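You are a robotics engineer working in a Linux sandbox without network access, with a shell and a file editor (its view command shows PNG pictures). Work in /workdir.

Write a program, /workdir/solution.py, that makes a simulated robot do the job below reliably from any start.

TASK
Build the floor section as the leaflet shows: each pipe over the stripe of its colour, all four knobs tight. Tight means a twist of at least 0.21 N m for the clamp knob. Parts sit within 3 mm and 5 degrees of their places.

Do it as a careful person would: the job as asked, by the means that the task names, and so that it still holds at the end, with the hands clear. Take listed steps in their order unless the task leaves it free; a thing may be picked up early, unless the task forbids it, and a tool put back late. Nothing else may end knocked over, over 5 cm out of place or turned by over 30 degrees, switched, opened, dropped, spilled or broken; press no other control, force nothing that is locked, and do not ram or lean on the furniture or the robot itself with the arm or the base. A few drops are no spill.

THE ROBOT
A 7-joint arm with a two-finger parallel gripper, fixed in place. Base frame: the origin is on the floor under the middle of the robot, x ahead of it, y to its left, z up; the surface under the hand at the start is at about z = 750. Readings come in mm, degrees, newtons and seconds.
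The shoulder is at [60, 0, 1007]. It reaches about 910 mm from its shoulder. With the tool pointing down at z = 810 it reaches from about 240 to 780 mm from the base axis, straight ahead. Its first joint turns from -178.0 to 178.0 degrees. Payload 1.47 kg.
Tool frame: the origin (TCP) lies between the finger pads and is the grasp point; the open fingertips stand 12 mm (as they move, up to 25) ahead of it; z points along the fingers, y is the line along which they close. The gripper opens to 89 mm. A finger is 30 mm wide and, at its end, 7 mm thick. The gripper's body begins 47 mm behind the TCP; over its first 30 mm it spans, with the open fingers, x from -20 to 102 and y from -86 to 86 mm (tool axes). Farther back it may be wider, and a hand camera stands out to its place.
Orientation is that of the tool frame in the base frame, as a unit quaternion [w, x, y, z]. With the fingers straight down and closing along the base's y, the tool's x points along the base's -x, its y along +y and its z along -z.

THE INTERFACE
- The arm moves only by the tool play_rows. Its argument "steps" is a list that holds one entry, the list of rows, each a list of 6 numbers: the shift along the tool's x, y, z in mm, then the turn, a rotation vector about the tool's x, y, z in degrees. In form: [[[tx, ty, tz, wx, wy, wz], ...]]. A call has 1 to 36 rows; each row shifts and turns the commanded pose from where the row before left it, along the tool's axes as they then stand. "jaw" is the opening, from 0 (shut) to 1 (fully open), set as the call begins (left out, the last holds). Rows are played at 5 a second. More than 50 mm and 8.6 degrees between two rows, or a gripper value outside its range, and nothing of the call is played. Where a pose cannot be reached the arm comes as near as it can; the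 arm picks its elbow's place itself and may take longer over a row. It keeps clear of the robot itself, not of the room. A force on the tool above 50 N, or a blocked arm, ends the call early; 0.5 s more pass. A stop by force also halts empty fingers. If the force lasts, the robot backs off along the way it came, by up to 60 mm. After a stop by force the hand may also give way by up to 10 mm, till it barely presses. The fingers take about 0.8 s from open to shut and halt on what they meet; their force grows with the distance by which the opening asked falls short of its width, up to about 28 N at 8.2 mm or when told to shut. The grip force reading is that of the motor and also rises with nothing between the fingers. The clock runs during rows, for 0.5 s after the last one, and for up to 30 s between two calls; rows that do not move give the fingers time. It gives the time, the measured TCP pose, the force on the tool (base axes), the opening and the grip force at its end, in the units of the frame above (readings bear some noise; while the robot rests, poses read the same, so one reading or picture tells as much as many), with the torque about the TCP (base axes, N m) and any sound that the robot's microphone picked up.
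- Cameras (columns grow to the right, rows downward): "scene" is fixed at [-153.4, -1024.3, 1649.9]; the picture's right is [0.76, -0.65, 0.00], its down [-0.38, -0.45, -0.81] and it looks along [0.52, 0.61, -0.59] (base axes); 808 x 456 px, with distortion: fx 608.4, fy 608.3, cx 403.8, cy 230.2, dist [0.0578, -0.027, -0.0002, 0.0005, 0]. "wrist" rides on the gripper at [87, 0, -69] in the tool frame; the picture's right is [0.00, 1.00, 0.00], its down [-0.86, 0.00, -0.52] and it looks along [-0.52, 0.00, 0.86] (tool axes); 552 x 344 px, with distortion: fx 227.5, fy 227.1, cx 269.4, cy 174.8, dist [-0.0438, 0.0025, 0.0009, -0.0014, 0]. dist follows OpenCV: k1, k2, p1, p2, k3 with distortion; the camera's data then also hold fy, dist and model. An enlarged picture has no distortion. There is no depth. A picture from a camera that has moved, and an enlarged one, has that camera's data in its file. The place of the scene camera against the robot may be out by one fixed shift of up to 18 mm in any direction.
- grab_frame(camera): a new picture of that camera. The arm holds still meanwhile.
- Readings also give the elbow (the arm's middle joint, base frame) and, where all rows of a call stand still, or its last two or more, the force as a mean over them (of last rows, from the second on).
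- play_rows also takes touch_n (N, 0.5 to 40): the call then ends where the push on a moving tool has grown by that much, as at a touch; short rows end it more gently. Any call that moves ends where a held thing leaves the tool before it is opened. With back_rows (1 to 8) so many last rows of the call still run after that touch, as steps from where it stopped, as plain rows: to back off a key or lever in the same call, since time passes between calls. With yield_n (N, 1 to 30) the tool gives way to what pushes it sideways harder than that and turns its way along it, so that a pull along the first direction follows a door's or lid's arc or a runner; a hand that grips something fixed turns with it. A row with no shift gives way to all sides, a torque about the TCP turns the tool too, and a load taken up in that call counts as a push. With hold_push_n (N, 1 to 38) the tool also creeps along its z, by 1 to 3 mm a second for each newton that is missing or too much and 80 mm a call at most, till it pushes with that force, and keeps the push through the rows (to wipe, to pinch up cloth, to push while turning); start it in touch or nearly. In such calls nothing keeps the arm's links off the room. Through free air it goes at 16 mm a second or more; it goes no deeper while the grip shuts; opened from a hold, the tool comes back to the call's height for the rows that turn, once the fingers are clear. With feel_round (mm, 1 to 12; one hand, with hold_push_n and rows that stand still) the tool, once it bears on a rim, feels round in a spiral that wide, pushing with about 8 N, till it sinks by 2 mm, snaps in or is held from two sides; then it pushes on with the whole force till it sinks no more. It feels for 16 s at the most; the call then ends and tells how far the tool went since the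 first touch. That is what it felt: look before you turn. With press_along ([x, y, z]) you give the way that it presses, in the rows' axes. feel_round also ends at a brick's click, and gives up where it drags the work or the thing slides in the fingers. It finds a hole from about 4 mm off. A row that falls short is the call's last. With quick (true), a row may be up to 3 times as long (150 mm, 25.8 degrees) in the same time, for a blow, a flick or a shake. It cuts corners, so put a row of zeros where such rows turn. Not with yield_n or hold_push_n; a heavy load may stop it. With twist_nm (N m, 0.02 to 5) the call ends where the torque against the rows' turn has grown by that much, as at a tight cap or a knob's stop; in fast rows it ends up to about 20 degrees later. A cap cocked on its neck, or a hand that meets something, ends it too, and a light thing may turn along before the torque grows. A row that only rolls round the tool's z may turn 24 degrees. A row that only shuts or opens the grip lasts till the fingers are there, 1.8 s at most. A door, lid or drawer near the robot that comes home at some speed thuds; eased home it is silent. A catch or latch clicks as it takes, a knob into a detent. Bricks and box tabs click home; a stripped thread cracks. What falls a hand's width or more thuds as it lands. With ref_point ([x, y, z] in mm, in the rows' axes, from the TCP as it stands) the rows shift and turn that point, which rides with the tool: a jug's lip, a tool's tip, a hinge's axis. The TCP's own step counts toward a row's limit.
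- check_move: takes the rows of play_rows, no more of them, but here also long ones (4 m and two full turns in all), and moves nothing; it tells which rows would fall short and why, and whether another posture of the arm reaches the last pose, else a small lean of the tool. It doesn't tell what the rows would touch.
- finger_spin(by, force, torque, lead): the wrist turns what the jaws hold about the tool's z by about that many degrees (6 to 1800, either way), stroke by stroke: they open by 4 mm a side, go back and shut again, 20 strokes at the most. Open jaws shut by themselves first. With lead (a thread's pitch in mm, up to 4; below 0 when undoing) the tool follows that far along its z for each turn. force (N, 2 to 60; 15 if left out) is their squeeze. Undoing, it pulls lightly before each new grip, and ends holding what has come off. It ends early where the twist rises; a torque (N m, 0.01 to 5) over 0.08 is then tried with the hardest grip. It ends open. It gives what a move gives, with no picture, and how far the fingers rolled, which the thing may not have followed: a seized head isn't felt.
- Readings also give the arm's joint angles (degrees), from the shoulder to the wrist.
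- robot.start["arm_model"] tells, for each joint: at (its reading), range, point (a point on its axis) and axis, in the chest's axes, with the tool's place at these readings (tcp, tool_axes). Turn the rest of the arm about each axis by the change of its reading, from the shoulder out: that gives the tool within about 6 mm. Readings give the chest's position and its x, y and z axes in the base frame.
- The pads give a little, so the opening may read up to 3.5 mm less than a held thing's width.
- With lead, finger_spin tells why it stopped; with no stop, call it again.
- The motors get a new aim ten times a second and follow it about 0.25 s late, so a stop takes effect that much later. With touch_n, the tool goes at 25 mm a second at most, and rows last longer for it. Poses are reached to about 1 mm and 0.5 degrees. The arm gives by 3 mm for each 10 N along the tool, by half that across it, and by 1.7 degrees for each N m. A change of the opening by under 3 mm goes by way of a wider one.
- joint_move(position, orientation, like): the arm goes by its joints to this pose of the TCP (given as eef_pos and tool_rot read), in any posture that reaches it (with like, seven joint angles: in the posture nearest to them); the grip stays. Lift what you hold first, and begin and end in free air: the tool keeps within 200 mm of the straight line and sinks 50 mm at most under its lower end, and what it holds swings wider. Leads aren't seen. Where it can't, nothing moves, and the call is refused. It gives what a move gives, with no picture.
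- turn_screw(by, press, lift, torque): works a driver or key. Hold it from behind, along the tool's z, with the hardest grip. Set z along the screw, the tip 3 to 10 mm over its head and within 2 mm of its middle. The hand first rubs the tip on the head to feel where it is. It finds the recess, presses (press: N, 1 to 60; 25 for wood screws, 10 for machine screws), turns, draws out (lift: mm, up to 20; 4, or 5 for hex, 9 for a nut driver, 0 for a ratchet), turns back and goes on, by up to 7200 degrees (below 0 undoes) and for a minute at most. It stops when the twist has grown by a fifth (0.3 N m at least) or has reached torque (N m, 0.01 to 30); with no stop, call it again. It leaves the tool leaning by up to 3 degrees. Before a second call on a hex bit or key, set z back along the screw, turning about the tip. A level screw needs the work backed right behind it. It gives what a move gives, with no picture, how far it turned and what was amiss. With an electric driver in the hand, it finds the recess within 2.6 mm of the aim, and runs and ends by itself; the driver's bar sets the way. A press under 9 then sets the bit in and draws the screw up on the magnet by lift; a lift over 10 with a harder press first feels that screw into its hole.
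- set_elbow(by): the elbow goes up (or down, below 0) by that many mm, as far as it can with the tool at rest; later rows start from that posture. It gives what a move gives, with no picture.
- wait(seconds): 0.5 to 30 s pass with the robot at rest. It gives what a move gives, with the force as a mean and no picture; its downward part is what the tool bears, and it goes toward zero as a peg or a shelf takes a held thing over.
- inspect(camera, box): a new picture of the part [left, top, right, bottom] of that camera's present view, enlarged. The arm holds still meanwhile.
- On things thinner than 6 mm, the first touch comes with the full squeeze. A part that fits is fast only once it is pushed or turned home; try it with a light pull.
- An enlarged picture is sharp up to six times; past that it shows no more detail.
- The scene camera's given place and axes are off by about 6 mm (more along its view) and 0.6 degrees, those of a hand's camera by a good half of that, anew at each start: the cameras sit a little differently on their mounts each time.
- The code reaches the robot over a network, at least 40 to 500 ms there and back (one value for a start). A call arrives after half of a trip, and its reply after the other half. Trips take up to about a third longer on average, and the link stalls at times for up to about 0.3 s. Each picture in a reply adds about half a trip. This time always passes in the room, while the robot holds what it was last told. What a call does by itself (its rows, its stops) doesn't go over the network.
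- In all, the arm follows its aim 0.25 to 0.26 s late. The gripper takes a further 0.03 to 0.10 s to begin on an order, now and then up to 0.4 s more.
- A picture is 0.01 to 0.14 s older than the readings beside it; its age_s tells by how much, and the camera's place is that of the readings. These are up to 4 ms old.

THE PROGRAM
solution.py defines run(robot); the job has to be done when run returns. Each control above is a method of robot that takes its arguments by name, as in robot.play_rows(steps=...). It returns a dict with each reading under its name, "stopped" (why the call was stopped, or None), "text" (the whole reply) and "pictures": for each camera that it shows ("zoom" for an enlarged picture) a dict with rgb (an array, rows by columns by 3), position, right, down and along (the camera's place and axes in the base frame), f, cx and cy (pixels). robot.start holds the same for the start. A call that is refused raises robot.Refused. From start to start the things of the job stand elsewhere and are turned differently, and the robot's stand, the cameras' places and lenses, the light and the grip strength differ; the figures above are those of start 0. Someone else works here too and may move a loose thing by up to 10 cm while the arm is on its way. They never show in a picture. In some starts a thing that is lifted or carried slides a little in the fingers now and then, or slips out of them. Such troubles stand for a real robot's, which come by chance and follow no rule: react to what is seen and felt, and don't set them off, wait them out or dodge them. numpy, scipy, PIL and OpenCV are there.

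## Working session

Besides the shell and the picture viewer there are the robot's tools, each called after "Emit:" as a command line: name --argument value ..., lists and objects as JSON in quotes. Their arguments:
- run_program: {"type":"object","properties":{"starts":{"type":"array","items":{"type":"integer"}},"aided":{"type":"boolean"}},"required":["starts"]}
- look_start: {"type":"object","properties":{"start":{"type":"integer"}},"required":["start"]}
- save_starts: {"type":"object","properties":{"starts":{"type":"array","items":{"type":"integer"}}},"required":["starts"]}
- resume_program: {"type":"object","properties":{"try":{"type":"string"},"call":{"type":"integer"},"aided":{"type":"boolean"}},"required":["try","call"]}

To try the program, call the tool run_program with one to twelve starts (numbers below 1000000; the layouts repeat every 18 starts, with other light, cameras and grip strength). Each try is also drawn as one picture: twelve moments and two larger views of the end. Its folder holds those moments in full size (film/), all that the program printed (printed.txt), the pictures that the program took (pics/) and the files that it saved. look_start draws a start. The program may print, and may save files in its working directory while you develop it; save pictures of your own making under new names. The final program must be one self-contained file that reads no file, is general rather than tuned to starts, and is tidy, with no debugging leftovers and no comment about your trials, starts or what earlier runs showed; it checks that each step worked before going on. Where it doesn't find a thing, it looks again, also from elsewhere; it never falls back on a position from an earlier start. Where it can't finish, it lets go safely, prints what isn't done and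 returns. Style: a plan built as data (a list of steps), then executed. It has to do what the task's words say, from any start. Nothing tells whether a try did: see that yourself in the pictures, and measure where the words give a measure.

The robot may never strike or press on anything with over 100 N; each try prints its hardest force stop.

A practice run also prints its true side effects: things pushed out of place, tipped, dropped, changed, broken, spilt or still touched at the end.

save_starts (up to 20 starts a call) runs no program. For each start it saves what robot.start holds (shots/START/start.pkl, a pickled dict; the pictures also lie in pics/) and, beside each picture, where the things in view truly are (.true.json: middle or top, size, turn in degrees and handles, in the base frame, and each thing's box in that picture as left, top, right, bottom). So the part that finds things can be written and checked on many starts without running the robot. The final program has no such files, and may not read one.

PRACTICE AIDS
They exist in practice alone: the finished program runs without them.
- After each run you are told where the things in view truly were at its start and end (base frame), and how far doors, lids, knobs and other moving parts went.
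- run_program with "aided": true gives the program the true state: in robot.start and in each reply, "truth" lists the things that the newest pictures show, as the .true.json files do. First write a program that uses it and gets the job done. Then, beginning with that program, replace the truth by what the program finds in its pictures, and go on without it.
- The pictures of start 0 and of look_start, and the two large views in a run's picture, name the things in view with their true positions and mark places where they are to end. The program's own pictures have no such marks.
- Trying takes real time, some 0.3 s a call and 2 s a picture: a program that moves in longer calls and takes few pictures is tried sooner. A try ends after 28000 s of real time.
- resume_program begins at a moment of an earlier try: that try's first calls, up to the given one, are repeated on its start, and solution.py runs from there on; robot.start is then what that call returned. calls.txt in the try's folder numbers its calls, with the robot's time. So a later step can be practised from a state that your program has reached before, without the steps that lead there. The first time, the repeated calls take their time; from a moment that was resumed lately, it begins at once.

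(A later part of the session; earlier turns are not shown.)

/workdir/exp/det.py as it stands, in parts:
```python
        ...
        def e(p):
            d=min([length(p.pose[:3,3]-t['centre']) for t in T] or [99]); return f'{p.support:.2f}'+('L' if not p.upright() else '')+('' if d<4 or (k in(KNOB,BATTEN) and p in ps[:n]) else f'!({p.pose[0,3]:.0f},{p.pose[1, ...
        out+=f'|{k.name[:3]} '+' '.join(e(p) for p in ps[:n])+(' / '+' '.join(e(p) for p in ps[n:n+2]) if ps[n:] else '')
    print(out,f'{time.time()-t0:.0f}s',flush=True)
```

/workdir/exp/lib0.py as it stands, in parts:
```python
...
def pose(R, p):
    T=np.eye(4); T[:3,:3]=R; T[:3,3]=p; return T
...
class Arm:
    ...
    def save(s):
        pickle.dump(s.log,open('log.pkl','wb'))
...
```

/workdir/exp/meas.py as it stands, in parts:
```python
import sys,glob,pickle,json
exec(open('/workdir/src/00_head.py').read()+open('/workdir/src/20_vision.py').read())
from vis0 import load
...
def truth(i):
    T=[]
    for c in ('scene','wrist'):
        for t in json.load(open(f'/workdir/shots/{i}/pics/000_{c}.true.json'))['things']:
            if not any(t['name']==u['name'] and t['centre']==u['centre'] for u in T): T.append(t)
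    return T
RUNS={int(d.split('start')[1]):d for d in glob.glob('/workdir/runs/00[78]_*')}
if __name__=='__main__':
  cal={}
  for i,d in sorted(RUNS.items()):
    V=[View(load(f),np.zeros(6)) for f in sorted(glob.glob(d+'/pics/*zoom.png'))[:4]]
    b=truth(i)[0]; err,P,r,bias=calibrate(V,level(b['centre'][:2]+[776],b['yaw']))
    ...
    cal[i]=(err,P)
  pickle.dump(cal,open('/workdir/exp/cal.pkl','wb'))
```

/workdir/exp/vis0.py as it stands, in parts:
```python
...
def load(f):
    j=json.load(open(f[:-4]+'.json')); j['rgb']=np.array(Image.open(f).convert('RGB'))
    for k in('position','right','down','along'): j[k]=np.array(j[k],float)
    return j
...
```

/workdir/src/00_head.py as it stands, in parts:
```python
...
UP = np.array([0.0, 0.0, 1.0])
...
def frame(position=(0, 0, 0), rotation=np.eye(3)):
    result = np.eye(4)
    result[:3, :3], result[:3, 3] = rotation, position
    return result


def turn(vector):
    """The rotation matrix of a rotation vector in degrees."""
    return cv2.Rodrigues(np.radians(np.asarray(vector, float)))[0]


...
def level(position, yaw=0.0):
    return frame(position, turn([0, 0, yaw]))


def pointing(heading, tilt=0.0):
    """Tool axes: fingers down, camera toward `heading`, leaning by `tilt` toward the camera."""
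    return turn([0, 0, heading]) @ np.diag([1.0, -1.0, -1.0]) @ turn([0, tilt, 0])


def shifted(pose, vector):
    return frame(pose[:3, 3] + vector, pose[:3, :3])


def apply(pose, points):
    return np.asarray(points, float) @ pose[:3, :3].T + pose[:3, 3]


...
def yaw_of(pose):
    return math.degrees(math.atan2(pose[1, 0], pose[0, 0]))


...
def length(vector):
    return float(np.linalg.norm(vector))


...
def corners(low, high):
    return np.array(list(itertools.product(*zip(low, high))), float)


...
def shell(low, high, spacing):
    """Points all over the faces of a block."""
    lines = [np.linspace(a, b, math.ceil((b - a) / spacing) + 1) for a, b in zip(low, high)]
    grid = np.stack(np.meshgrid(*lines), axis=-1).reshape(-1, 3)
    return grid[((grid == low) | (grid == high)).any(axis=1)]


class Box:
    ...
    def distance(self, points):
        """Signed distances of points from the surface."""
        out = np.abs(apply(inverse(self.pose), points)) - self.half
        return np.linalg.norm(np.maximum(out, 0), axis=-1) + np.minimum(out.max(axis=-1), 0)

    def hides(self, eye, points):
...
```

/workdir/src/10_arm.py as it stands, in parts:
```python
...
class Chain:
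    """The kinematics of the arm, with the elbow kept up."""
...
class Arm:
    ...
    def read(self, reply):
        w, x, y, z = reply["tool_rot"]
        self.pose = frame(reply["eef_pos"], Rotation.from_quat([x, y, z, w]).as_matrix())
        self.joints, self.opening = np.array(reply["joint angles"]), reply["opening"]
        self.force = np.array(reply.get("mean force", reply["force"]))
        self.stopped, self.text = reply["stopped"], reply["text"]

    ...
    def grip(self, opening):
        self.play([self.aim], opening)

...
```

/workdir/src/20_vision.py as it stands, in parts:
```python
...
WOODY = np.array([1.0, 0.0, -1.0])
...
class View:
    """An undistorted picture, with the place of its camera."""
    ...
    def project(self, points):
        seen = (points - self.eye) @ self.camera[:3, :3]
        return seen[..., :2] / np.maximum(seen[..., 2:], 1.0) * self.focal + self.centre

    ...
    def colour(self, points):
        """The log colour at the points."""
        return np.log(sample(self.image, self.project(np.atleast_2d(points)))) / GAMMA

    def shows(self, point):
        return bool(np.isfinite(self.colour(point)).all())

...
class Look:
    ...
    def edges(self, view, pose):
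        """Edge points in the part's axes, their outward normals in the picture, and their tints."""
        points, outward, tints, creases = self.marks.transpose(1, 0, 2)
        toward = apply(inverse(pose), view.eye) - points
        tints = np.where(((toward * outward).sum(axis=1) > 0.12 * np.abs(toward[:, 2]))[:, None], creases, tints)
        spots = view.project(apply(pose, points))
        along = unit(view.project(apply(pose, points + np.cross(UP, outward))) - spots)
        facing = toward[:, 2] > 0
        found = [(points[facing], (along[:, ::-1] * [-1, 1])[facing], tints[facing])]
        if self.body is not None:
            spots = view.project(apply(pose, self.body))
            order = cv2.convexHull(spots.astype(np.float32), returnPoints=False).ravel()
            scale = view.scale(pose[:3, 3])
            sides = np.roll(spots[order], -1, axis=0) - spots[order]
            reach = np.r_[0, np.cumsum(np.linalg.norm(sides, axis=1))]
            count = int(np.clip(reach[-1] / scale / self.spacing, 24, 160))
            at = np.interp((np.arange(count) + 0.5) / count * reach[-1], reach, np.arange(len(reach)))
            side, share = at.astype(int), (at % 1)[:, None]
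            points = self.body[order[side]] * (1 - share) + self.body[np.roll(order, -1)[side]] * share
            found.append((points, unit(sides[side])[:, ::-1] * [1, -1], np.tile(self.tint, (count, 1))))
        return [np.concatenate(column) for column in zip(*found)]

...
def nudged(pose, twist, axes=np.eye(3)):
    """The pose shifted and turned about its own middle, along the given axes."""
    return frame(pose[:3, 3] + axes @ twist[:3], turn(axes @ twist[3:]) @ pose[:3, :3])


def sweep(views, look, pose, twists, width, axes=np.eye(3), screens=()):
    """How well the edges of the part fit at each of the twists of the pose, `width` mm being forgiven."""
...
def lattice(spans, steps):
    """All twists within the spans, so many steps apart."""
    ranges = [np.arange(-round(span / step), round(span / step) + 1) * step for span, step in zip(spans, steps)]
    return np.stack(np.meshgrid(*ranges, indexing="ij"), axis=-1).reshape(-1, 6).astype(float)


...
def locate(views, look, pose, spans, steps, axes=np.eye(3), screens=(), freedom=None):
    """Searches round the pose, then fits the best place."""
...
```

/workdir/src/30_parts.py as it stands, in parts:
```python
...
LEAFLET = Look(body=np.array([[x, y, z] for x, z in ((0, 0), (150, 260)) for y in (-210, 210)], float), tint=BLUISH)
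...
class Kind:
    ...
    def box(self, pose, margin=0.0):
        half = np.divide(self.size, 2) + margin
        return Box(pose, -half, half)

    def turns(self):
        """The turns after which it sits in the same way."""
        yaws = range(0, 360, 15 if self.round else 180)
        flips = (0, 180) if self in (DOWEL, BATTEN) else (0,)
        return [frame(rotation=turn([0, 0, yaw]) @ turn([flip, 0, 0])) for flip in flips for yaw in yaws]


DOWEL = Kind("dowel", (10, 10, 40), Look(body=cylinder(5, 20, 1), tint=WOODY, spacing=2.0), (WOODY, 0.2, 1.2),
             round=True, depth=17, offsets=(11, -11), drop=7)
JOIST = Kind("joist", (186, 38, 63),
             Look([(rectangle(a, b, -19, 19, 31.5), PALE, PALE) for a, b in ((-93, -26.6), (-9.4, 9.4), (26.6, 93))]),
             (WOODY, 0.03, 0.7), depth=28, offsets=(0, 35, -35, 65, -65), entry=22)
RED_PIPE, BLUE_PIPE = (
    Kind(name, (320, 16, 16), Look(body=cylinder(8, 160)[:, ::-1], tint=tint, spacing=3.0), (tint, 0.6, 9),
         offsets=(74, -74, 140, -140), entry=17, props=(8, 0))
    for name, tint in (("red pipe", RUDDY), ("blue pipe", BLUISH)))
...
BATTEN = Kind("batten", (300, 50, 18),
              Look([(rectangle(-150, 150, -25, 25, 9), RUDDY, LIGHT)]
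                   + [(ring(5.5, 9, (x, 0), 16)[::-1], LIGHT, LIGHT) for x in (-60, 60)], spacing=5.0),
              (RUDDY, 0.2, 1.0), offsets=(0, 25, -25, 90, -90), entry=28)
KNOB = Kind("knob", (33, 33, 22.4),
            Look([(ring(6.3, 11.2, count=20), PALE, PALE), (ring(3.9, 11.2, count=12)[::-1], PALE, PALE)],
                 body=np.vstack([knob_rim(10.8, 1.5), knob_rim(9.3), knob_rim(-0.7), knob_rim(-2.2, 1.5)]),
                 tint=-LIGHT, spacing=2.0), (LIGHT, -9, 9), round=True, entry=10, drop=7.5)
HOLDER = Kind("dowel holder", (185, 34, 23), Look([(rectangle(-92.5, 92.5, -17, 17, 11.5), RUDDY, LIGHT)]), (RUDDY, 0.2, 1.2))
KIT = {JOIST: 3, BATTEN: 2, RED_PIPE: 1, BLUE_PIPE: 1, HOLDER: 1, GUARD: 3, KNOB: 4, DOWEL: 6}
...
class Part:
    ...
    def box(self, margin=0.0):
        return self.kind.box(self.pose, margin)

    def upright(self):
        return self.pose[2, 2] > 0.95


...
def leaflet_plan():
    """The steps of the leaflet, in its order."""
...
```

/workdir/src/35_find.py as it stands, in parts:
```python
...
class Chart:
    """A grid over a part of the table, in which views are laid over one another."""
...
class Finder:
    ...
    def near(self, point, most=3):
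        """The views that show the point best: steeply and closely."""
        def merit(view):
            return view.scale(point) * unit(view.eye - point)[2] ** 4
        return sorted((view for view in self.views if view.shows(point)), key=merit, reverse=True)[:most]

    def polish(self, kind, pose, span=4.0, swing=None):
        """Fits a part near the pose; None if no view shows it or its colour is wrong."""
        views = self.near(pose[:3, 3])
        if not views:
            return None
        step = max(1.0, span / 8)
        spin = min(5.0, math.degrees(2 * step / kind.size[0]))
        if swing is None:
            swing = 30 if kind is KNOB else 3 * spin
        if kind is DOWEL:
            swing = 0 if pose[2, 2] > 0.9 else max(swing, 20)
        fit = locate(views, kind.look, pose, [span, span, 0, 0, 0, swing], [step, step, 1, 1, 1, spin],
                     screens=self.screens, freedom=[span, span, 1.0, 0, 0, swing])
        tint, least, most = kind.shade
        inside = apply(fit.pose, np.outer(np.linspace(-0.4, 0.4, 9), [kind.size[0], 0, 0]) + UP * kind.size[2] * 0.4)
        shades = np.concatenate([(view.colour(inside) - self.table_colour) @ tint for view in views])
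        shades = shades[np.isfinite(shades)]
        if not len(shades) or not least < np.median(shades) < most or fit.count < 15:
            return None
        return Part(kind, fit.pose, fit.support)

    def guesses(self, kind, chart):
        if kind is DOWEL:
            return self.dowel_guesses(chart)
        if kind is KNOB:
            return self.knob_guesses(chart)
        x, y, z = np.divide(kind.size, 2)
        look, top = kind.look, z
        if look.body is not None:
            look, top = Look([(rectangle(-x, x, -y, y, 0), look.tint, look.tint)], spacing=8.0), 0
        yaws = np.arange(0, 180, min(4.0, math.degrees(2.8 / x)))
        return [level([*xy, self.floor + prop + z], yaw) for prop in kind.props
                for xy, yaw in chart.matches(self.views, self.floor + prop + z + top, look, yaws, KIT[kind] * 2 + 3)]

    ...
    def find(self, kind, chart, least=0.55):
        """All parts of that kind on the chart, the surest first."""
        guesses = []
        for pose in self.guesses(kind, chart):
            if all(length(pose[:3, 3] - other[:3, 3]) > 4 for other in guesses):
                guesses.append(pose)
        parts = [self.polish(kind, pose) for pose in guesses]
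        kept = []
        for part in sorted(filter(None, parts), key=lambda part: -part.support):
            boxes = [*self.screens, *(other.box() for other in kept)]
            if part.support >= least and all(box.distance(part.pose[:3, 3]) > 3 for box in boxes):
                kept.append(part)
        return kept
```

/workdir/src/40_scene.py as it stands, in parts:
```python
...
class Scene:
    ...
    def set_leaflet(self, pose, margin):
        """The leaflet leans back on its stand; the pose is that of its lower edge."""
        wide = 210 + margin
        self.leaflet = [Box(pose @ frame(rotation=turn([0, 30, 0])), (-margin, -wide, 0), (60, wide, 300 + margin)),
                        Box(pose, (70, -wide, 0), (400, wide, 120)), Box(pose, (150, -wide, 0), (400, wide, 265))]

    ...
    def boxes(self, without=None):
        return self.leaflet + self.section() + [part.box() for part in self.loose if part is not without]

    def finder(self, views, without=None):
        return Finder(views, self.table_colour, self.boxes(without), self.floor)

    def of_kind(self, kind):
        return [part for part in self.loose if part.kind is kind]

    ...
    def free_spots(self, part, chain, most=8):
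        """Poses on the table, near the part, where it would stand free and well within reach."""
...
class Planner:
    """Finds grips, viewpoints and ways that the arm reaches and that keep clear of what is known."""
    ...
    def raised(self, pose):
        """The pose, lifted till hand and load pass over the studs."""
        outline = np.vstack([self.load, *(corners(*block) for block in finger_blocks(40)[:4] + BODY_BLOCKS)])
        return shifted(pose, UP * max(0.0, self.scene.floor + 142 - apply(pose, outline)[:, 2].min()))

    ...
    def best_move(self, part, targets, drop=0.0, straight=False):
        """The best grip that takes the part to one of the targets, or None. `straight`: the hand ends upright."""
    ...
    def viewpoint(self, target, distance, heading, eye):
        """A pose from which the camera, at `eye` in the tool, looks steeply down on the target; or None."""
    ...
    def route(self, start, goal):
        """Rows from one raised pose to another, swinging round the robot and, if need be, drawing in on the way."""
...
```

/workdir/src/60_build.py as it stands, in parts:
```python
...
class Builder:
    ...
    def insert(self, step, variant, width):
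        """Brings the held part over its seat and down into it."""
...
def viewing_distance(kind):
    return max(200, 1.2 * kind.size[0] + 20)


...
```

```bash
        first, last = self.chain.polar(start), self.chain.polar(goal)
        boxes = self.scene.leaflet + self.scene.column
        for inner, outer in ((0, 999), (0, 660), (300, 560), (340, 460), (340, 380)):
            stops = [first, *(np.r_[np.clip(end[0], inner, outer), end[1:]] for end in (first, last)), last]
            path, joints = [start], None
            for a, b in zip(stops, stops[1:]):
                change = b - a
                way = length([change[0], math.radians(change[1]) * max(a[0], b[0]), change[2]])
                count = math.ceil(max(way / 44, (abs(change[1] + change[3]) + length(change[4:])) / 7.5) - 1e-6)
                for i in range(1, count + 1):
                    path += between(path[-1], self.raised(self.chain.from_polar(a + change * i / count)), 49, 8.4)
            for pose in path[1:-1]:
                joints = self.chain.solve(pose, joints)
                if joints is None or not (self.airy(pose, boxes, 10) and self.arm_is_clear(joints)):
                    break
            else:
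                return path[1:]
        raise Trouble("there is no clear way for the hand")
E
cat > src/50_rig.py <<'E'


# ----------------------------------------------------------------------------- moving and looking

class Rig:
    """The arm with its camera and with what it holds."""

    def __init__(self, robot):
        self.robot, self.arm = robot, Arm(robot)
        self.scene = Scene(self.arm.chain.shoulder)
        self.planner = Planner(self.arm.chain, self.scene)
        picture = robot.start["pictures"]["wrist"]
        self.frame_size = np.array(picture["rgb"].shape[1::-1])
        self.mount_error = np.zeros(6)
        first = View(picture, self.mount_error)
        self.mount, self.focal, self.centre = inverse(self.arm.pose) @ first.given, first.focal, first.centre
        self.held = None  # a part, with its pose in the tool's axes

    def hold(self, part):
        self.held = part
        half = np.divide(part.kind.size, 2) if part else None
        self.planner.load = apply(part.pose, shell(-half, half, 20)) if part else np.zeros((0, 3))

    def free_move(self, rows, opening=None):
        if rows and not self.arm.play(rows, opening):
            raise Trouble(self.arm.stopped)

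    def rise(self):
        """Straight up to where the hand may travel."""
        arm = self.arm
        top = self.planner.raised(arm.aim)
        if top[2, 3] > arm.aim[2, 3] + 1:
            self.free_move(between(arm.aim, shifted(arm.aim, UP * 6), 3) + between(shifted(arm.aim, UP * 6), top, 30))
        if not arm.aim_known or abs(arm.joints[2]) > 25:
            arm.jump(arm.aim)

    def travel(self, goal, opening=None):
        """To the raised pose above the goal."""
        self.rise()
        self.free_move(self.planner.route(self.arm.aim, self.planner.raised(goal)), opening)

    def lower(self, goal, guarded, force=4.0):
        """Down to the goal, feeling for a touch over the last `guarded` mm. Tells how far above it the tool stopped."""
        arm = self.arm
        if arm.aim[2, 3] > goal[2, 3] + guarded + 1:
            self.free_move(between(arm.aim, shifted(goal, UP * guarded), 25))
        above = shifted(goal, UP * (arm.aim[2, 3] - goal[2, 3]))
        rows = between(arm.aim, above, 4, 1) + between(above, goal, 4)
        if not arm.play(rows, touch_n=force) and "row's line" not in arm.text:
            raise Trouble(arm.stopped)
        return arm.pose[2, 3] - goal[2, 3]

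    def shoot(self, points, bare=True):
        """An enlarged picture of the points; with `bare`, the fingers and their load are blanked out."""
        seen = apply(inverse(self.arm.pose @ self.mount), points)
        spots = np.clip(seen[:, :2] / np.maximum(seen[:, 2:], 1) * self.focal + self.centre, 0, self.frame_size)
        low, high = spots.min(axis=0) - 4, spots.max(axis=0) + 4
        size = self.frame_size * np.clip(((high - low) / self.frame_size).max(), 1 / 6, 1)
        corner = np.clip((low + high - size) / 2, 0, self.frame_size - size)
        reply = self.robot.inspect(camera="wrist", box=[int(value) for value in (*corner, *(corner + size))])
        view = View(reply["pictures"]["zoom"], self.mount_error)
        view.tool = view.given @ inverse(self.mount)
        if bare:
            for low, high in finger_blocks(self.arm.opening):
                view.blank(apply(view.tool, corners(np.subtract(low, 1.5), np.add(high, 1.5))))
            if self.held:
                view.blank(apply(view.tool, self.held.box(3).corners))
        return view

    def look(self, points, distance, heading=None):
        """Goes where the camera sees the points from that distance and takes a picture; None if it can't."""
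        middle = (points.min(axis=0) + points.max(axis=0)) / 2
        heading = self.arm.chain.bearing(middle) if heading is None else heading
        pose = self.planner.viewpoint(middle, distance, heading, self.mount[:3, 3])
        if pose is None:
            return None
        self.travel(pose)
        return self.shoot(points)

    def look_over(self, places, distance=360, heading=None):
        """Wide views of the table round these places."""
        views = []
        for x, y in places:
            patch = ring(distance * 0.42, self.scene.floor + 15, (x, y))
            try:
                views.append(self.look(patch, distance, heading))
            except Trouble as trouble:
                print(f"a view is left out: {trouble}")
        return [view for view in views if view]


# ----------------------------------------------------------------------------- the survey

def calibrate(views, base):
    """The error of the camera's mount and the pose of the base that fit the stripes in all views."""
    poses = [locate([view], STRIPES, base, [14, 14, 0, 0, 0, 2], [1.5, 1.5, 1, 1, 1, 1], freedom=[9, 9, 9, 0, 0, 3]).pose
             for view in views]
    error = np.zeros(6)

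    def errors(values, traces):
        for view in views:
            view.correct(values[:6])
        pose = nudged(base, np.r_[values[6:8], 0, 0, 0, values[8]])
        return np.concatenate([misfit(view, pose, traced) + values[9] for view, traced in zip(views, traces)]
                              + [values[:3] / 3, values[3:6] / 0.35])

    for reach in (1.5, 1, 1):
        traces = [trace(view, STRIPES, pose, reach) for view, pose in zip(views, poses)]
        values = least_squares(errors, np.r_[error, np.zeros(4)], args=(traces,), loss="soft_l1", f_scale=0.5).x
        spread = np.median(np.abs(errors(values, traces)))
        error, base = values[:6], nudged(base, np.r_[values[6:8], 0, 0, 0, values[8]])
        poses = [base] * len(views)
    if spread > 0.4:
        raise Trouble("the views of the stripes do not agree")
    return error, base


class Surveyor:
    """Finds the base, the leaflet and the loose parts."""

    def __init__(self, rig):
        self.rig, self.scene = rig, rig.scene
        self.rounds = 0

    def begin(self):
        rig, arm = self.rig, self.rig.arm
        rig.free_move(between(arm.aim, frame([*arm.aim[:2, 3], TABLE + 350], arm.aim[:3, :3]), 45))
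        arm.jump(frame([400, 20, TABLE + 365], pointing(0, 12)))
        overview = self.find_base()
        self.find_leaflet()
        self.calibrate_camera(overview)
        self.survey(list(KIT))

    def find_base(self):
        top = TABLE + BASE_THICKNESS
        for place in [(470, 20), (470, 200), (470, -200), (580, 0), (360, 0)]:
            for view in self.rig.look_over([place], 430, 0):
                chart = Chart(np.subtract(place, 260), np.add(place, 260))
                fits = [locate([view], COLOURED_STRIPES, level([*xy, top], yaw), [5, 5, 0, 0, 0, 2], [1] * 6,
                               freedom=[9, 9, 9, 0, 0, 3])
                        for xy, yaw in chart.matches([view], top, COLOURED_STRIPES, range(0, 360, 2), 5)]
                best = max(fits, key=lambda fit: fit.support * (fit.count > 220), default=None)
                if best and best.support > 0.7:
                    self.scene.base = level([*best.pose[:2, 3], top], yaw_of(best.pose))
                    return view
        raise Trouble("the base is not to be seen")

    def find_leaflet(self):
        """The leaflet stands behind the base; till it is seen, that whole strip is kept clear of."""
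        scene = self.scene
        guess = level([scene.base[0, 3] + 150, scene.base[1, 3], TABLE])
        scene.set_leaflet(shifted(guess, [20, 0, 0]), 60)
        for distance in (400, 470):
            view = self.rig.look(apply(guess, LEAFLET.body * [1, 1.4, 1]), distance, 0)
            fit = view and locate([view], LEAFLET, guess, [70, 110, 0, 0, 0, 16], [6, 6, 1, 1, 1, 2],
                                  freedom=[30, 30, 8, 0, 3, 10])
            if fit and fit.support > 0.35:
                scene.set_leaflet(level([*fit.pose[:2, 3], TABLE], yaw_of(fit.pose)), 6)
                return

    def calibrate_camera(self, overview):
        """Feels the height of the base, and looks at its stripes from three sides."""
        rig, scene = self.rig, self.scene
        middle, bearing = scene.base[:3, 3], rig.arm.chain.bearing(scene.base[:3, 3])
        points = apply(scene.base, rectangle(-120, 120, -45, 45, 0))
        views = [overview] + [rig.look(points, distance, bearing + side) for side, distance in ((115, 300), (-115, 240), (0, 250))]
        views = [view for view in views if view]
        scene.base = calibrate(views, scene.base)[1]
        heading = bearing + wrap(yaw_of(scene.base) - bearing, 90)
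        touch = frame(scene.base[:3, 3] + UP * (tip_length(0) - 12), pointing(heading))
        rig.travel(touch, 0)
        if rig.lower(touch, 26, 3) < 1.5:
            raise Trouble("the base is not felt where it is seen")
        scene.base[2, 3] = rig.arm.pose[2, 3] - tip_length(0)
        scene.floor = scene.base[2, 3] - BASE_THICKNESS
        rig.mount_error, scene.base = calibrate(views, scene.base)

    def survey(self, kinds):
        """Looks over the whole table within reach, each time from somewhat different places."""
        scene, middle = self.scene, self.scene.base[1, 3]
        shift = np.array([(0, 0), (70, 110), (-40, -110), (100, -50)][self.rounds % 4])
        self.rounds += 1
        tiles = [(520, -240), (700, -240), (700, -440), (520, -440), (300, -440), (300, -240), (300, 0), (540, 0),
                 (520, 240), (300, 240), (300, 460), (520, 460), (680, 460), (700, 240)]
        views = self.rig.look_over([shift + (x, middle + y) for x, y in tiles], heading=0)
        chart = Chart((150, middle - 660), (880, middle + 680), scene.leaflet)
        if scene.table_colour is None:
            colours = np.concatenate([chart.colour(view, scene.floor)[::5, ::5].reshape(-1, 3) for view in views])
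            scene.table_colour = np.nanmedian(colours - colours.mean(axis=1, keepdims=True), axis=0)
        scene.update(views, chart, kinds)
        if scene.table_outline is None:
            feet = np.vstack([box.corners[:, :2] for box in scene.boxes()[len(scene.leaflet):]])
            scene.table_outline = cv2.convexHull(feet.astype(np.float32))

    def search(self, kind, place):
        """Looks for parts of that kind round a place."""
        turned = level([*place[:2], 0], self.rig.arm.chain.bearing(place))
        views = self.rig.look_over(apply(turned, [(-110, -50, 0), (0, 70, 0), (110, -50, 0)])[:, :2], 330)
        reach = 150 + max(kind.size) / 2
        self.scene.update(views, Chart(place[:2] - reach, place[:2] + reach, self.scene.leaflet), [kind])

    def track_base(self, view, without=None):
        """Fits the base anew to a view of it; if it isn't where it was, it is sought round about."""
        scene = self.scene
        look = scene.section_look()
        fit = locate([view], look, scene.base, [4, 4, 0, 0, 0, 2], [1, 1, 1, 1, 1, 0.5], screens=scene.boxes())
        if fit.support < 0.45 or fit.count < 40:
            views = self.rig.look_over([scene.base[:2, 3] + (dx, 0) for dx in (-60, 40)], 400)
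            for spans, steps in (([120, 120, 0, 0, 0, 36], [5, 5, 1, 1, 1, 2]), ([4, 4, 0, 0, 0, 2], [1, 1, 1, 1, 1, 0.5])):
                fit = locate(views, look, scene.base, spans, steps, screens=scene.section())
                former, scene.base = scene.base, fit.pose
            if fit.support < 0.45:
                scene.base = former
                raise Trouble("the base is not to be made out")
            return False
        scene.base = fit.pose
        return True
E
cat > src/60_build.py <<'E'


# ----------------------------------------------------------------------------- building

ATTEMPTS = 8       # for each step
PITCH = 1.25       # of the studs' thread
TIGHT = 0.32       # N m, with a margin over what the task asks


class Builder:
    def __init__(self, robot):
        self.rig = Rig(robot)
        self.arm, self.scene, self.planner = self.rig.arm, self.rig.scene, self.rig.planner
        self.surveyor = Surveyor(self.rig)
        self.failures = (Trouble, robot.Refused)
        self.origin = None  # where the held part was taken from

    # ---- one step

    def carry_out(self, step):
        for _ in range(ATTEMPTS):
            try:
                if self.attempt(step):
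                    return True
            except self.failures as trouble:
                print(f"{step.name}: {trouble}")
                self.recover()
        return False

    def attempt(self, step):
        """Seats a part for the step, or only moves one to where it can be gripped better (then False)."""
        if not self.scene.of_kind(step.kind):
            self.surveyor.survey([step.kind])
        seat = self.scene.base @ step.seat
        parts = sorted(self.scene.of_kind(step.kind), key=lambda part: apart(part.pose, seat))
        if not parts:
            raise Trouble("no such part is to be seen")
        if apart(parts[0].pose, seat) < 30:
            parts = parts[:1]
        seats = [seat @ turned for turned in step.kind.turns()]
        moves = [self.planner.best_move(part, seats, step.kind.drop, step.kind is KNOB) for part in parts]
        if not any(moves):
            self.shift(parts)
            return False
        move = min(filter(None, moves), key=lambda move: move.cost)
        variant = inverse(self.scene.base) @ move.target
        self.take(move)
        self.insert(step, variant, move.grip.width)
        if step.kind is KNOB:
            self.screw_down(step)
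        else:
            self.let_go(move.grip.width)
        self.check_seat(step)
        return True

    def shift(self, parts):
        """Sets one of the parts down on a free spot."""
        for part in parts:
            spots = self.scene.free_spots(part, self.arm.chain)
            move = self.planner.best_move(part, [spot @ turned for spot in spots for turned in part.kind.turns()])
            if move:
                self.check_bare(part, move.target)
                self.take(move)
                self.set_down(move.target, move.grip.width)
                return
        raise Trouble("the hand can't get at the part")

    def check_bare(self, part, spot):
        half = np.divide(part.kind.size, 2) * [1, 1, 0] + [12, 12, 0]
        patch = apply(level([*spot[:2, 3], self.scene.floor], yaw_of(spot)), shell(-half, half, 4))
        view = self.rig.look(patch, viewing_distance(part.kind), yaw_of(spot) if half[0] > 60 else None)
        if view:
            for box in self.scene.boxes():
                patch = patch[~box.hides(view.eye, patch)]
            colours = view.colour(patch) - self.scene.table_colour
            colours -= np.nanmedian(colours)
            if (np.abs(colours @ WOODY) > 0.25).sum() + (colours @ LIGHT < -0.7).sum() < 4:
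                return
        self.scene.taken.append(part.kind.box(spot))
        raise Trouble("the spot chosen for a new grip is not bare")

    # ---- taking and letting go

    def take(self, move):
        rig, arm, scene = self.rig, self.arm, self.scene
        part, grip, kind = move.part, move.grip, move.part.kind
        view = rig.look(part.box(8).corners, viewing_distance(kind), yaw_of(part.pose @ grip.pose))
        seen = view and scene.finder([view], part).polish(kind, part.pose)
        if view and not (seen and seen.support > 0.5):
            self.surveyor.search(kind, part.pose[:3, 3])
            raise Trouble("the part is not where it was seen before")
        pose = part.pose @ grip.pose
        if seen:
            pose = shifted(pose, seen.pose[:3, 3] - part.pose[:3, 3]) if kind.round and part.upright() else seen.pose @ grip.pose
            pose = shifted(pose, UP * (part.pose[2, 3] - seen.pose[2, 3]))
            part.pose = shifted(seen.pose, UP * (part.pose[2, 3] - seen.pose[2, 3]))
        rig.travel(pose, grip.opening)
        short = rig.lower(pose, max(kind.depth + 15, scene.floor + 95 - pose[2, 3]))
        if short > 3:
            part.missed.append(pose)
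            raise Trouble(f"the hand touched something {short:.0f} mm above the grip")
        arm.grip(0)
        if abs(arm.opening - grip.width) > 3.5:
            part.missed.append(pose)
            closed_at = arm.opening
            arm.grip(grip.opening)
            raise Trouble(f"the fingers closed to {closed_at:.0f} mm, not to {grip.width:.0f}")
        scene.loose.remove(part)
        self.origin = part.pose
        rig.hold(Part(kind, squared(inverse(arm.pose) @ part.pose, kind)))
        rig.rise()

    def check_hold(self):
        """Sees how the part sits in the fingers now."""
        rig, held = self.rig, self.rig.held
        if self.arm.opening < 3:
            raise Trouble("the fingers are empty")
        points = held.box(6).corners
        view = rig.shoot(np.clip(points, [-45, -60, -60], [100, 60, 60]) @ self.arm.pose[:3, :3].T + self.arm.pose[:3, 3], bare=False)
        look, axes = held.kind.look.anywhere(), view.tool[:3, :3]
        fit = locate([view], look, view.tool @ held.pose, [2, 0, 2, 0, 2, 0], [0.5, 1, 0.5, 1, 1, 1], axes,
                     freedom=[3, 0.5, 3, 0, 3, 0])
        return fit, inverse(view.tool) @ fit.pose

    def let_go(self, width):
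        self.arm.grip(min(width + RELEASE, FULL_OPENING))
        self.rig.hold(None)
        self.rig.rise()

    def set_down(self, spot, width):
        rig = self.rig
        kind = rig.held.kind
        rig.travel(spot @ inverse(rig.held.pose))
        self.check_hold()
        rig.lower(shifted(spot @ inverse(rig.held.pose), -3 * UP), 40, 2)
        placed = self.arm.pose @ rig.held.pose
        self.scene.loose.append(Part(kind, frame([*placed[:2, 3], spot[2, 3]], spot[:3, :3])))
        self.let_go(width)

    def recover(self):
        """Gets the hand free and clear after a failed attempt."""
        rig = self.rig
        try:
            if rig.held and self.arm.opening < 3:
                kind, place = rig.held.kind, (self.arm.pose @ rig.held.pose)[:3, 3]
                rig.hold(None)
                self.surveyor.search(kind, place)
            elif rig.held:
                self.set_down(self.origin, self.arm.opening)
            rig.rise()
        except self.failures as trouble:
            print(f"while getting clear: {trouble}")

    # ---- seating

    def insert(self, step, variant, width):
        """Brings the held part over its seat and down into it."""
        rig, arm, scene, kind = self.rig, self.arm, self.scene, step.kind

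        def goal():
            return scene.base @ variant @ inverse(rig.held.pose)

        for _ in range(3):
            rig.travel(goal())
            if not self.surveyor.track_base(rig.shoot(scene.section()[0].corners)):
                rig.travel(goal())
            rig.free_move(between(arm.aim, shifted(goal(), UP * (kind.entry + 12)), 25))
            self.check_hold()
            deep = shifted(goal(), -2 * UP)
            gap = rig.lower(deep, 99) - 2
            if gap > kind.drop + 1.5:
                down = arm.pose[:3, :3].T @ -UP
                arm.play([arm.aim] * 2, hold_push_n=8, feel_round=3, press_along=down.tolist())
                gap = arm.pose[2, 3] - goal()[2, 3]
            if gap <= kind.drop + 1.5:
                return
            print(f"{step.name}: it stands {gap:.0f} mm above its seat")
        raise Trouble("it does not go in")

    def screw_down(self, step):
        arm = self.arm
        self.rig.hold(None)
        for _ in range(5):
            arm.spin(by=1440, lead=PITCH, torque=TIGHT)
            if "torque asked for" in arm.text:
                break
        self.rig.rise()

    def check_seat(self, step):
        """Looks at the seated part. If it is out of place it counts as loose again."""
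        scene, kind = self.scene, step.kind
        seat = scene.base @ step.seat
        view = self.rig.look(np.vstack([kind.box(seat, 5).corners]), viewing_distance(kind), yaw_of(self.arm.aim))
        fit = locate([view], kind.look.anywhere(), seat, [4, 4, 0, 0, 0, 30 if kind is KNOB else 0], [0.5, 0.5, 1, 1, 1, 4],
                     screens=scene.boxes(), freedom=[4, 4, 2, 0, 0, 0 if kind is DOWEL else 3])
        scene.built.append(Part(kind, step.seat))
        return fit, inverse(seat) @ fit.pose


def viewing_distance(kind):
    return max(200, 1.2 * kind.size[0] + 20)


def squared(pose, kind):
    """The pose of a part in the tool after the pads have centred it and turned it parallel to themselves."""
    rotation = pose[:3, :3]
    if not (kind.round and abs(rotation[1, 2]) < 0.3):
        across = rotation[:, np.abs(rotation[1]).argmax()]
        rotation = turn(np.degrees(np.cross(across * np.sign(across[1]), [0, 1, 0]))) @ rotation
    return frame(pose[:3, 3] * [1, 0, 1], rotation)


def run(robot):
    builder, plan = Builder(robot), leaflet_plan()
    try:
        builder.surveyor.begin()
        while plan and builder.carry_out(plan[0]):
            print(f"{plan.pop(0).name}: done")
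    except builder.failures as trouble:
        print(trouble)
    builder.recover()
    print("Not done: " + ", ".join(step.name for step in plan) if plan else "The floor section is built.")
E
sh exp/build.sh
```

```text
(no output)
```

```bash
cd /workdir && cat > exp/off.py <<'E'
import sys,glob,pickle,json,time,os
sys.path.insert(0,'/workdir/exp')
from vis0 import load
from meas import truth,RUNS
exec(''.join(open(f).read() for f in sorted(glob.glob('/workdir/src/*.py'))))
np.set_printoptions(suppress=True,linewidth=200,precision=1)
cal=pickle.load(open('/workdir/exp/cal.pkl','rb'))
def detect(i):
    err,P=cal[i]; V=[View(load(f),err) for f in sorted(glob.glob(RUNS[i]+'/pics/*zoom.png'))]
    for v in V: v.eye[2]+=776-P[2,3]
    ch=Chain(pickle.load(open(f'/workdir/shots/{i}/start.pkl','rb'))); s=Scene(ch.shoulder); s.base=shifted(P,[0,0,776-P[2,3]])
    guess=level([P[0,3]+150,P[1,3],750]); t0=time.time()
    fit=locate([V[-1]],LEAFLET,guess,[70,110,0,0,0,16],[6,6,1,1,1,2],freedom=[30,30,8,0,3,10])
    out=f'{i} leaf {fit.pose[:3,3]-guess[:3,3]} {yaw_of(fit.pose):.0f} s{fit.support:.2f} n{fit.count} '
    s.set_leaflet(level([*fit.pose[:2,3],750],yaw_of(fit.pose)),6)
    V=V[4:-1]; y=P[1,3]; chart=Chart((150,y-660),(880,y+680),s.leaflet)
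    cols=np.concatenate([chart.colour(v,750)[::5,::5].reshape(-1,3) for v in V]); s.table_colour=np.nanmedian(cols-cols.mean(1,keepdims=True),0)
    tr=truth(i)
    for k,n in KIT.items():
        ps=s.finder(V).find(k,chart,0.35); s.loose+=[p for p in ps[:n] if p.support>.55]
        T=[t for t in tr if t['name'].endswith(k.name)]
        def e(p):
            d=min([length(p.pose[:3,3]-t['centre']) for t in T] or [99]); return f'{100*p.support:.0f}'+('L' if not p.upright() else '')+('' if d<4 or (k in(KNOB,BATTEN,HOLDER) and p in ps[:n]) else f'!({p.pose[0,3]:.0f},{p.pose[1,3]:.0f})')
        out+=f'|{k.name[:3]} '+' '.join(e(p) for p in ps[:n])+(' / '+' '.join(e(p) for p in ps[n:n+1]) if ps[n:] else '')+('' if len(ps)>=n else ' MISSING')
    print(out,f'{time.time()-t0:.0f}s',flush=True)
    pickle.dump((s.base,fit.pose,[(p.kind.name,p.pose) for p in s.loose]),open(f'/workdir/exp/scene{i}.pkl','wb'))
def restore(i):
    ch=Chain(pickle.load(open(f'/workdir/shots/{i}/start.pkl','rb'))); s=Scene(ch.shoulder)
    s.base,L,ps=pickle.load(open(f'/workdir/exp/scene{i}.pkl','rb')); s.set_leaflet(level([*L[:2,3],750],yaw_of(L)),6)
    K={k.name:k for k in KIT}; s.loose=[Part(K[n],p) for n,p in ps]
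    feet=np.vstack([b.corners[:,:2] for b in s.boxes()[3:]]); s.table_outline=cv2.convexHull(feet.astype(np.float32))
    return ch,s
def dry(i):
    ch,s=restore(i); pl=Planner(ch,s); out=f'{i}:'; t0=time.time(); at=frame([400,20,1100],pointing(0))
    def desc(m):
        g=m.part.pose@m.grip.pose; t=math.degrees(math.asin(g[2,0]))
        return f'{m.cost:.0f}'+(f't{t:.0f}' if abs(t)>1 else '')+('n' if m.grip.opening-m.grip.width<8 else '')+(f'o{m.grip.pose[0,3]:.0f}' if m.part.kind in (JOIST,BATTEN) and abs(m.grip.pose[0,3])>20 else '')
    def go(m):
        nonlocal at,out
        g=m.part.pose@m.grip.pose
        v=pl.viewpoint(m.part.pose[:3,3],viewing_distance(m.part.kind),yaw_of(g),np.array([87,0,-69.]))
        if v is None: out+='(noview)'
        for p in (v,g,m.target@m.grip.pose):
            if p is None: continue
            p=pl.raised(p)
            try: pl.route(at,p)
            except Trouble: out+='(noroute)'
            at=p
    for st in leaflet_plan():
        seat=s.base@st.seat; seats=[seat@t for t in st.kind.turns()]
        out+=' '+st.name[0]
        for n in range(3):
            parts=s.of_kind(st.kind); ms=[pl.best_move(p,seats,st.kind.drop,st.kind is KNOB) for p in parts]
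            if any(ms):
                m=min(filter(None,ms),key=lambda m:m.cost); out+=desc(m); go(m); s.loose.remove(m.part); break
            for p in parts:
                m=pl.best_move(p,[sp@t for sp in s.free_spots(p,ch) for t in p.kind.turns()])
                if m: out+=f'[S{desc(m)} {p.pose[:2,3].round()}>{m.target[:2,3]}]'; go(m); p.pose=m.target; break
            else: out+='FAIL'+str([p.pose[:2,3].round() for p in parts]); break
        s.built.append(Part(st.kind,st.seat))
    print(out,f'{time.time()-t0:.0f}s',flush=True)
if __name__=='__main__':
    for i in [int(a) for a in sys.argv[2:]] or sorted(RUNS): globals()[sys.argv[1]](i)
E
export OMP_NUM_THREADS=1 OPENBLAS_NUM_THREADS=1; (python3 exp/off.py detect 0 1 2 3 4 5 6 7 > /tmp/a.txt 2>&1 & python3 exp/off.py detect 8 9 10 11 14 15 16 > /tmp/b.txt 2>&1; wait); cat /tmp/a.txt /tmp/b.txt
```

```text
0 leaf [-12.6  13.7   4.4] 0 s1.00 n82 |joi 92 78 78|bat 97 88|red 86|blu 96|dow  MISSING|gua 100 87 84 / 50!(329,535)|kno 100 100 99 91|dow 100 100 100 98 91L!(136,-640) 87 / 84 56s
1 leaf [-40.2  25.3   4.3] 0 s1.00 n79 |joi 83 80 70 / 45!(286,-37)|bat 93 90|red 95|blu 93|dow 72|gua 90 89 84 / 50!(236,484)|kno 100 100 98 75|dow 97 89 88 86 84 74 / 68!(169,437) 50s
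2 leaf [ -3.6 -15.6   4.7] 1 s1.00 n81 |joi 91 88 60|bat 98 92|red 70|blu 63!(293,58)|dow 56|gua 94 86 79 / 50!(234,636)|kno 100 89 85 65|dow 88 87!(168,612) 86 84 83 78 / 76L!(155,619) 49s
3 leaf [  9.5 -42.4   4.6] -3 s1.00 n74 |joi 88 87 68|bat 89 74|red 79!(239,-65)|blu 67|dow 66|gua 95 93 82 / 50!(235,585)|kno 100 98 80 62|dow 98 88 81 78 73!(164,558) 72 / 71L!(185,-548) 50s
4 leaf [23.5 -1.9  4.6] 1 s1.00 n79 |joi 87 80 79|bat 100 89|red 68|blu 79|dow 50|gua 86 77 74 / 50!(236,636)|kno 100 100 100 100|dow 93 92 89 89 87 83 / 52L!(273,72) 54s
5 leaf [ 5.5 20.7  4.4] 2 s1.00 n79 |joi 88 74 72|bat 99 89|red 89|blu 85|dow  MISSING|gua 99 96 88 / 63!(313,356)|kno 100 100 100 100|dow 91 90 90 89L!(138,-583) 89 88 / 75 52s
6 leaf [-31.5 -14.6   4.1] 2 s1.00 n82 |joi 90 83 83|bat 98 93|red 94|blu 92|dow 69|gua 83 81 79|kno 100 100 95 81 / 39!(168,599)|dow 92 91 91 90 90 79 / 67L!(188,-528) 49s
7 leaf [26.3 26.1  4.2] -0 s0.95 n78 |joi 88 86 82 / 40!(465,-208)|bat 90 85|red 89|blu 79|dow 71|gua 93 87 66 / 50!(236,583)|kno 100 100 100 82|dow 98 89 82 82 80 68 / 65L!(186,433) 48s
8 leaf [-21.2   5.3   4.5] -2 s1.00 n81 |joi 94 83 75|bat 93 88|red 91|blu 93|dow 58 / 55!(312,-110)|gua 96 83 75 / 50!(282,486)|kno 100 98 84 80|dow 94 88 86 84 83 77L!(176,460) / 73 54s
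9 leaf [-15.6  -7.9   3.9] -4 s1.00 n82 |joi 80 72 68 / 41!(453,-52)|bat 91 80|red 90!(271,165)|blu 89!(318,164)|dow 75|gua 89 82 80 / 50!(233,735)|kno 100 99 76 71 / 38!(242,-445)|dow 100 98 97 92 89 86 / 77!(164,697) 50s
10 leaf [ -7. -35.   4.] 3 s1.00 n80 |joi 90 76 72|bat 99 98|red 88|blu 84|dow 62|gua 98 87 87 / 50!(331,686)|kno 100 100 100 100|dow 89 84 79 77 77 74L!(140,-473) / 64!(196,671) 51s
11 leaf [-0.4 87.9  3.8] -4 s1.00 n72 |joi 82 78 71|bat 91 87|red 77|blu 91|dow 67 / 55!(322,76)|gua 89 83 71 / 51!(270,40)|kno 100 100 99 97|dow 97 92 88 71 69 66L!(485,-489) / 65 50s
14 leaf [-31.4  -7.3   4. ] -0 s1.00 n82 |joi 87 73 70|bat 79 73|red 83|blu 72|dow  MISSING|gua 96 93 87 / 50!(235,536)|kno 100 100 100 98 / 39!(177,493)|dow 97 95 87 83 74 73L!(260,-126) / 68!(168,500) 54s
15 leaf [-12.3  23.4   3.9] 0 s1.00 n80 |joi 85 85 80|bat 90 82|red 91!(244,74)|blu 81|dow 88 / 54!(267,368)|gua 93 77 76 / 50!(235,633)|kno 100 100 100 98|dow 99 97 90 80 68 67L!(186,-508) / 66L!(186,492) 48s
16 leaf [  7.2 -47.8   4.9] -3 s1.00 n76 |joi 91 86 79|bat 88 82 / 36!(323,6)|red 82|blu 79|dow 77 / 52!(325,14)|gua 96 93 93 / 50!(282,585)|kno 100 100 100 98|dow 100 95 87 85L 84 82 / 63L!(329,-18) 51s
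```

```bash
cd /workdir && python3 - <<'E'
def sub(f,old,new):
    s=open(f).read(); assert old in s,(f,old); open(f,'w').write(s.replace(old,new))
f='/workdir/src/35_find.py'
sub(f,'''    def guesses(self''','''    def on_table(self, part):
        """Whether what lies round the part has the table's colour, for the most part."""
        half = np.divide(part.kind.size, 2) + 9
        round_it = apply(part.pose, shell(-half, half, 6)) * [1, 1, 0] + UP * self.floor
        round_it = round_it[part.box(4).distance(round_it) > 2]
        offs = []
        for view in self.near(part.pose[:3, 3]):
            hidden = np.any([box.hides(view.eye, round_it) for box in [*self.screens, part.box(1)]], axis=0)
            if not hidden.all():
                offs += list(np.abs((view.colour(round_it[~hidden])[0] - self.table_colour) @ WOODY))
        return np.less(offs, 0.17).sum() >= 0.4 * np.isfinite(offs).sum()

    def guesses(self''')
sub(f,'''if part.support >= least and all(box.distance(part.pose[:3, 3]) > 3 for box in boxes):''','''if part.support >= least and all(box.distance(part.pose[:3, 3]) > 3 for box in boxes) and self.on_table(part):''')
E
cat > /tmp/t.py <<'E'
import sys; sys.argv=['x']; sys.path.insert(0,'/workdir/exp')
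from off import *
names={}
for i in range(18):
    for t in truth(i): names.setdefault(t['name'],t['size'])
print(names)
for i in (2,3,9,15):
    ch,s=restore(i); print(i,[(p.kind.name,p.pose[:3,3],round(yaw_of(p.pose))) for p in s.loose if 'pipe' in p.kind.name],[(t['name'],t['centre']) for t in truth(i) if t['name'].endswith('pipe')])
for i in (8,11,14):
    ch,s=restore(i); print(i,[p.pose[:3,3].round().tolist() for p in s.of_kind(DOWEL)],[t['centre'] for t in truth(i) if t['name'].endswith('dowel')])
E
python3 /tmp/t.py
```

```text
{'floor section base': [300.0, 190.0, 117.0], 'fluted dowel': [10.0, 10.0, 40.0], 'notched joist': [38.0, 186.0, 63.0], 'pipe guard': [44.0, 80.0, 19.0], 'red pipe': [320.0, 16.0, 16.0], 'blue pipe': [320.0, 16.0, 16.0], 'floor batten': [300.0, 50.0, 18.0]}
2 [('red pipe', array([247.3,  56.3, 764.6]), 90), ('blue pipe', array([292.6,  58. , 760.1]), 90)] [('red pipe', [250.0, 55.0, 766.0]), ('blue pipe', [296.0, 55.0, 766.0])]
3 [('red pipe', array([238.7, -65.1, 765.4]), 86), ('blue pipe', array([288.8,   4.8, 765.1]), 87)] [('red pipe', [244.0, 9.0, 766.0]), ('blue pipe', [290.0, 6.0, 766.0])]
9 [('red pipe', array([271.3, 164.9, 758.7]), 89), ('blue pipe', array([318.4, 164.1, 758.8]), 89)] [('red pipe', [275.0, 167.0, 766.0]), ('blue pipe', [321.0, 166.0, 766.0])]
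15 [('red pipe', array([244.4,  74.1, 761.6]), 95), ('blue pipe', array([291.8,  79.7, 765.7]), 95)] [('red pipe', [246.0, 78.0, 766.0]), ('blue pipe', [292.0, 82.0, 766.0])]
8 [[437.0, 428.0, 770.0], [599.0, 147.0, 770.0], [306.0, 107.0, 770.0], [273.0, 280.0, 770.0], [558.0, 414.0, 770.0], [176.0, 460.0, 755.0]] [[274.0, 279.0, 770.0], [307.0, 107.0, 770.0], [602.0, 147.0, 770.0], [426.0, 292.0, 770.0], [438.0, 428.0, 770.0], [559.0, 413.0, 770.0]]
11 [[267.0, 248.0, 770.0], [440.0, 293.0, 770.0], [405.0, 589.0, 770.0], [358.0, 318.0, 770.0], [403.0, 558.0, 770.0], [485.0, -489.0, 755.0]] [[407.0, 590.0, 770.0], [404.0, 558.0, 770.0], [359.0, 318.0, 770.0], [441.0, 294.0, 770.0], [656.0, 583.0, 770.0], [268.0, 250.0, 770.0]]
14 [[331.0, 158.0, 770.0], [293.0, 417.0, 770.0], [306.0, 374.0, 770.0], [426.0, 133.0, 770.0], [294.0, 149.0, 770.0], [260.0, -126.0, 755.0]] [[332.0, 157.0, 770.0], [293.0, 417.0, 770.0], [295.0, 148.0, 770.0], [307.0, 373.0, 770.0], [427.0, 132.0, 770.0], [196.0, 208.0, 770.0]]
```

```bash
cd /workdir && python3 - <<'E'
def sub(f,old,new):
    s=open(f).read(); assert old in s,(f,old); open(f,'w').write(s.replace(old,new))
f='/workdir/src/20_vision.py'
sub(f,'''            reach = np.r_[0, np.cumsum(np.linalg.norm(sides, axis=1))]
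            count = int(np.clip(reach[-1] / scale / self.spacing, 24, 160))
''','''            lengths = np.linalg.norm(sides, axis=1) / scale
            count = int(np.clip(lengths.sum() / self.spacing, 24, 160))
            reach = np.r_[0, np.cumsum(np.minimum(lengths, 50))]  # so that the ends of a long thing count too
''')
f='/workdir/src/35_find.py'
sub(f,'''        step = max(1.0, span / 8)
''','''        if kind in (RED_PIPE, BLUE_PIPE):
            twists, axes = lattice([100, 4, 8, 0, 0, 0], [2, 2, 8, 1, 1, 1]), turn([0, 0, yaw_of(pose)])
            twists = twists[pose[2, 3] + twists[:, 2] > self.floor + 5]
            pose = nudged(pose, twists[sweep(views, kind.look, pose, twists, 1.5, axes, self.screens).argmax()], axes)
        step = max(1.0, span / 8)
''')
E
cat > /tmp/t.py <<'E'
import sys; sys.argv=['x']; sys.path.insert(0,'/workdir/exp')
from off import *
from PIL import Image
rows=[]
for i,p in ((8,(426,292)),(11,(656,583)),(14,(196,208))):
    err,P=cal[i]; fs=sorted(glob.glob(RUNS[i]+'/pics/*zoom.png'))[4:-1]; row=[]
    for f in fs:
        pic=load(f); v=View(pic,err); X=np.array([*p,770.])
        if v.shows(X):
            u=v.project(X); fit=locate([v],DOWEL.look,level(X),[5,5,0,0,0,0],[1]*6); print(i,f[-12:],u,round(fit.support,2),fit.count,fit.pose[:3,3])
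            row.append(np.array(Image.fromarray(pic['rgb']).crop((u[0]-40,u[1]-40,u[0]+40,u[1]+40)).resize((240,240),Image.BICUBIC)))
    rows.append(np.hstack(row+[np.zeros((240,240,3),np.uint8)]*(5-len(row))))
Image.fromarray(np.vstack(rows)).save('/workdir/pics/m.png')
E
python3 /tmp/t.py
```

```text
8 029_zoom.png [76.6 20.7] 0.94 35 [424.9 292.8 770. ]
8 032_zoom.png [360.7  28.8] 1.0 33 [423.8 292.  770. ]
8 034_zoom.png [347.6 282.4] 1.0 27 [423.3 292.3 770. ]
8 041_zoom.png [126.5 281.6] 0.97 33 [423.7 293.7 770. ]
11 033_zoom.png [255.6   7. ] 0.95 20 [657.3 582.1 770. ]
11 035_zoom.png [257.  203.4] 0.88 24 [654.7 582.2 770. ]
11 038_zoom.png [ 26.2 228.1] 0.72 40 [654.1 582.9 770. ]
14 027_zoom.png [ 39.6 272.9] 0.64 44 [194.9 212.2 770. ]
14 029_zoom.png [258.8 279.1] 0.65 34 [194.6 211.1 770. ]
14 032_zoom.png [477.4 288.1] 0.5 38 [195.3 207.6 770. ]
```

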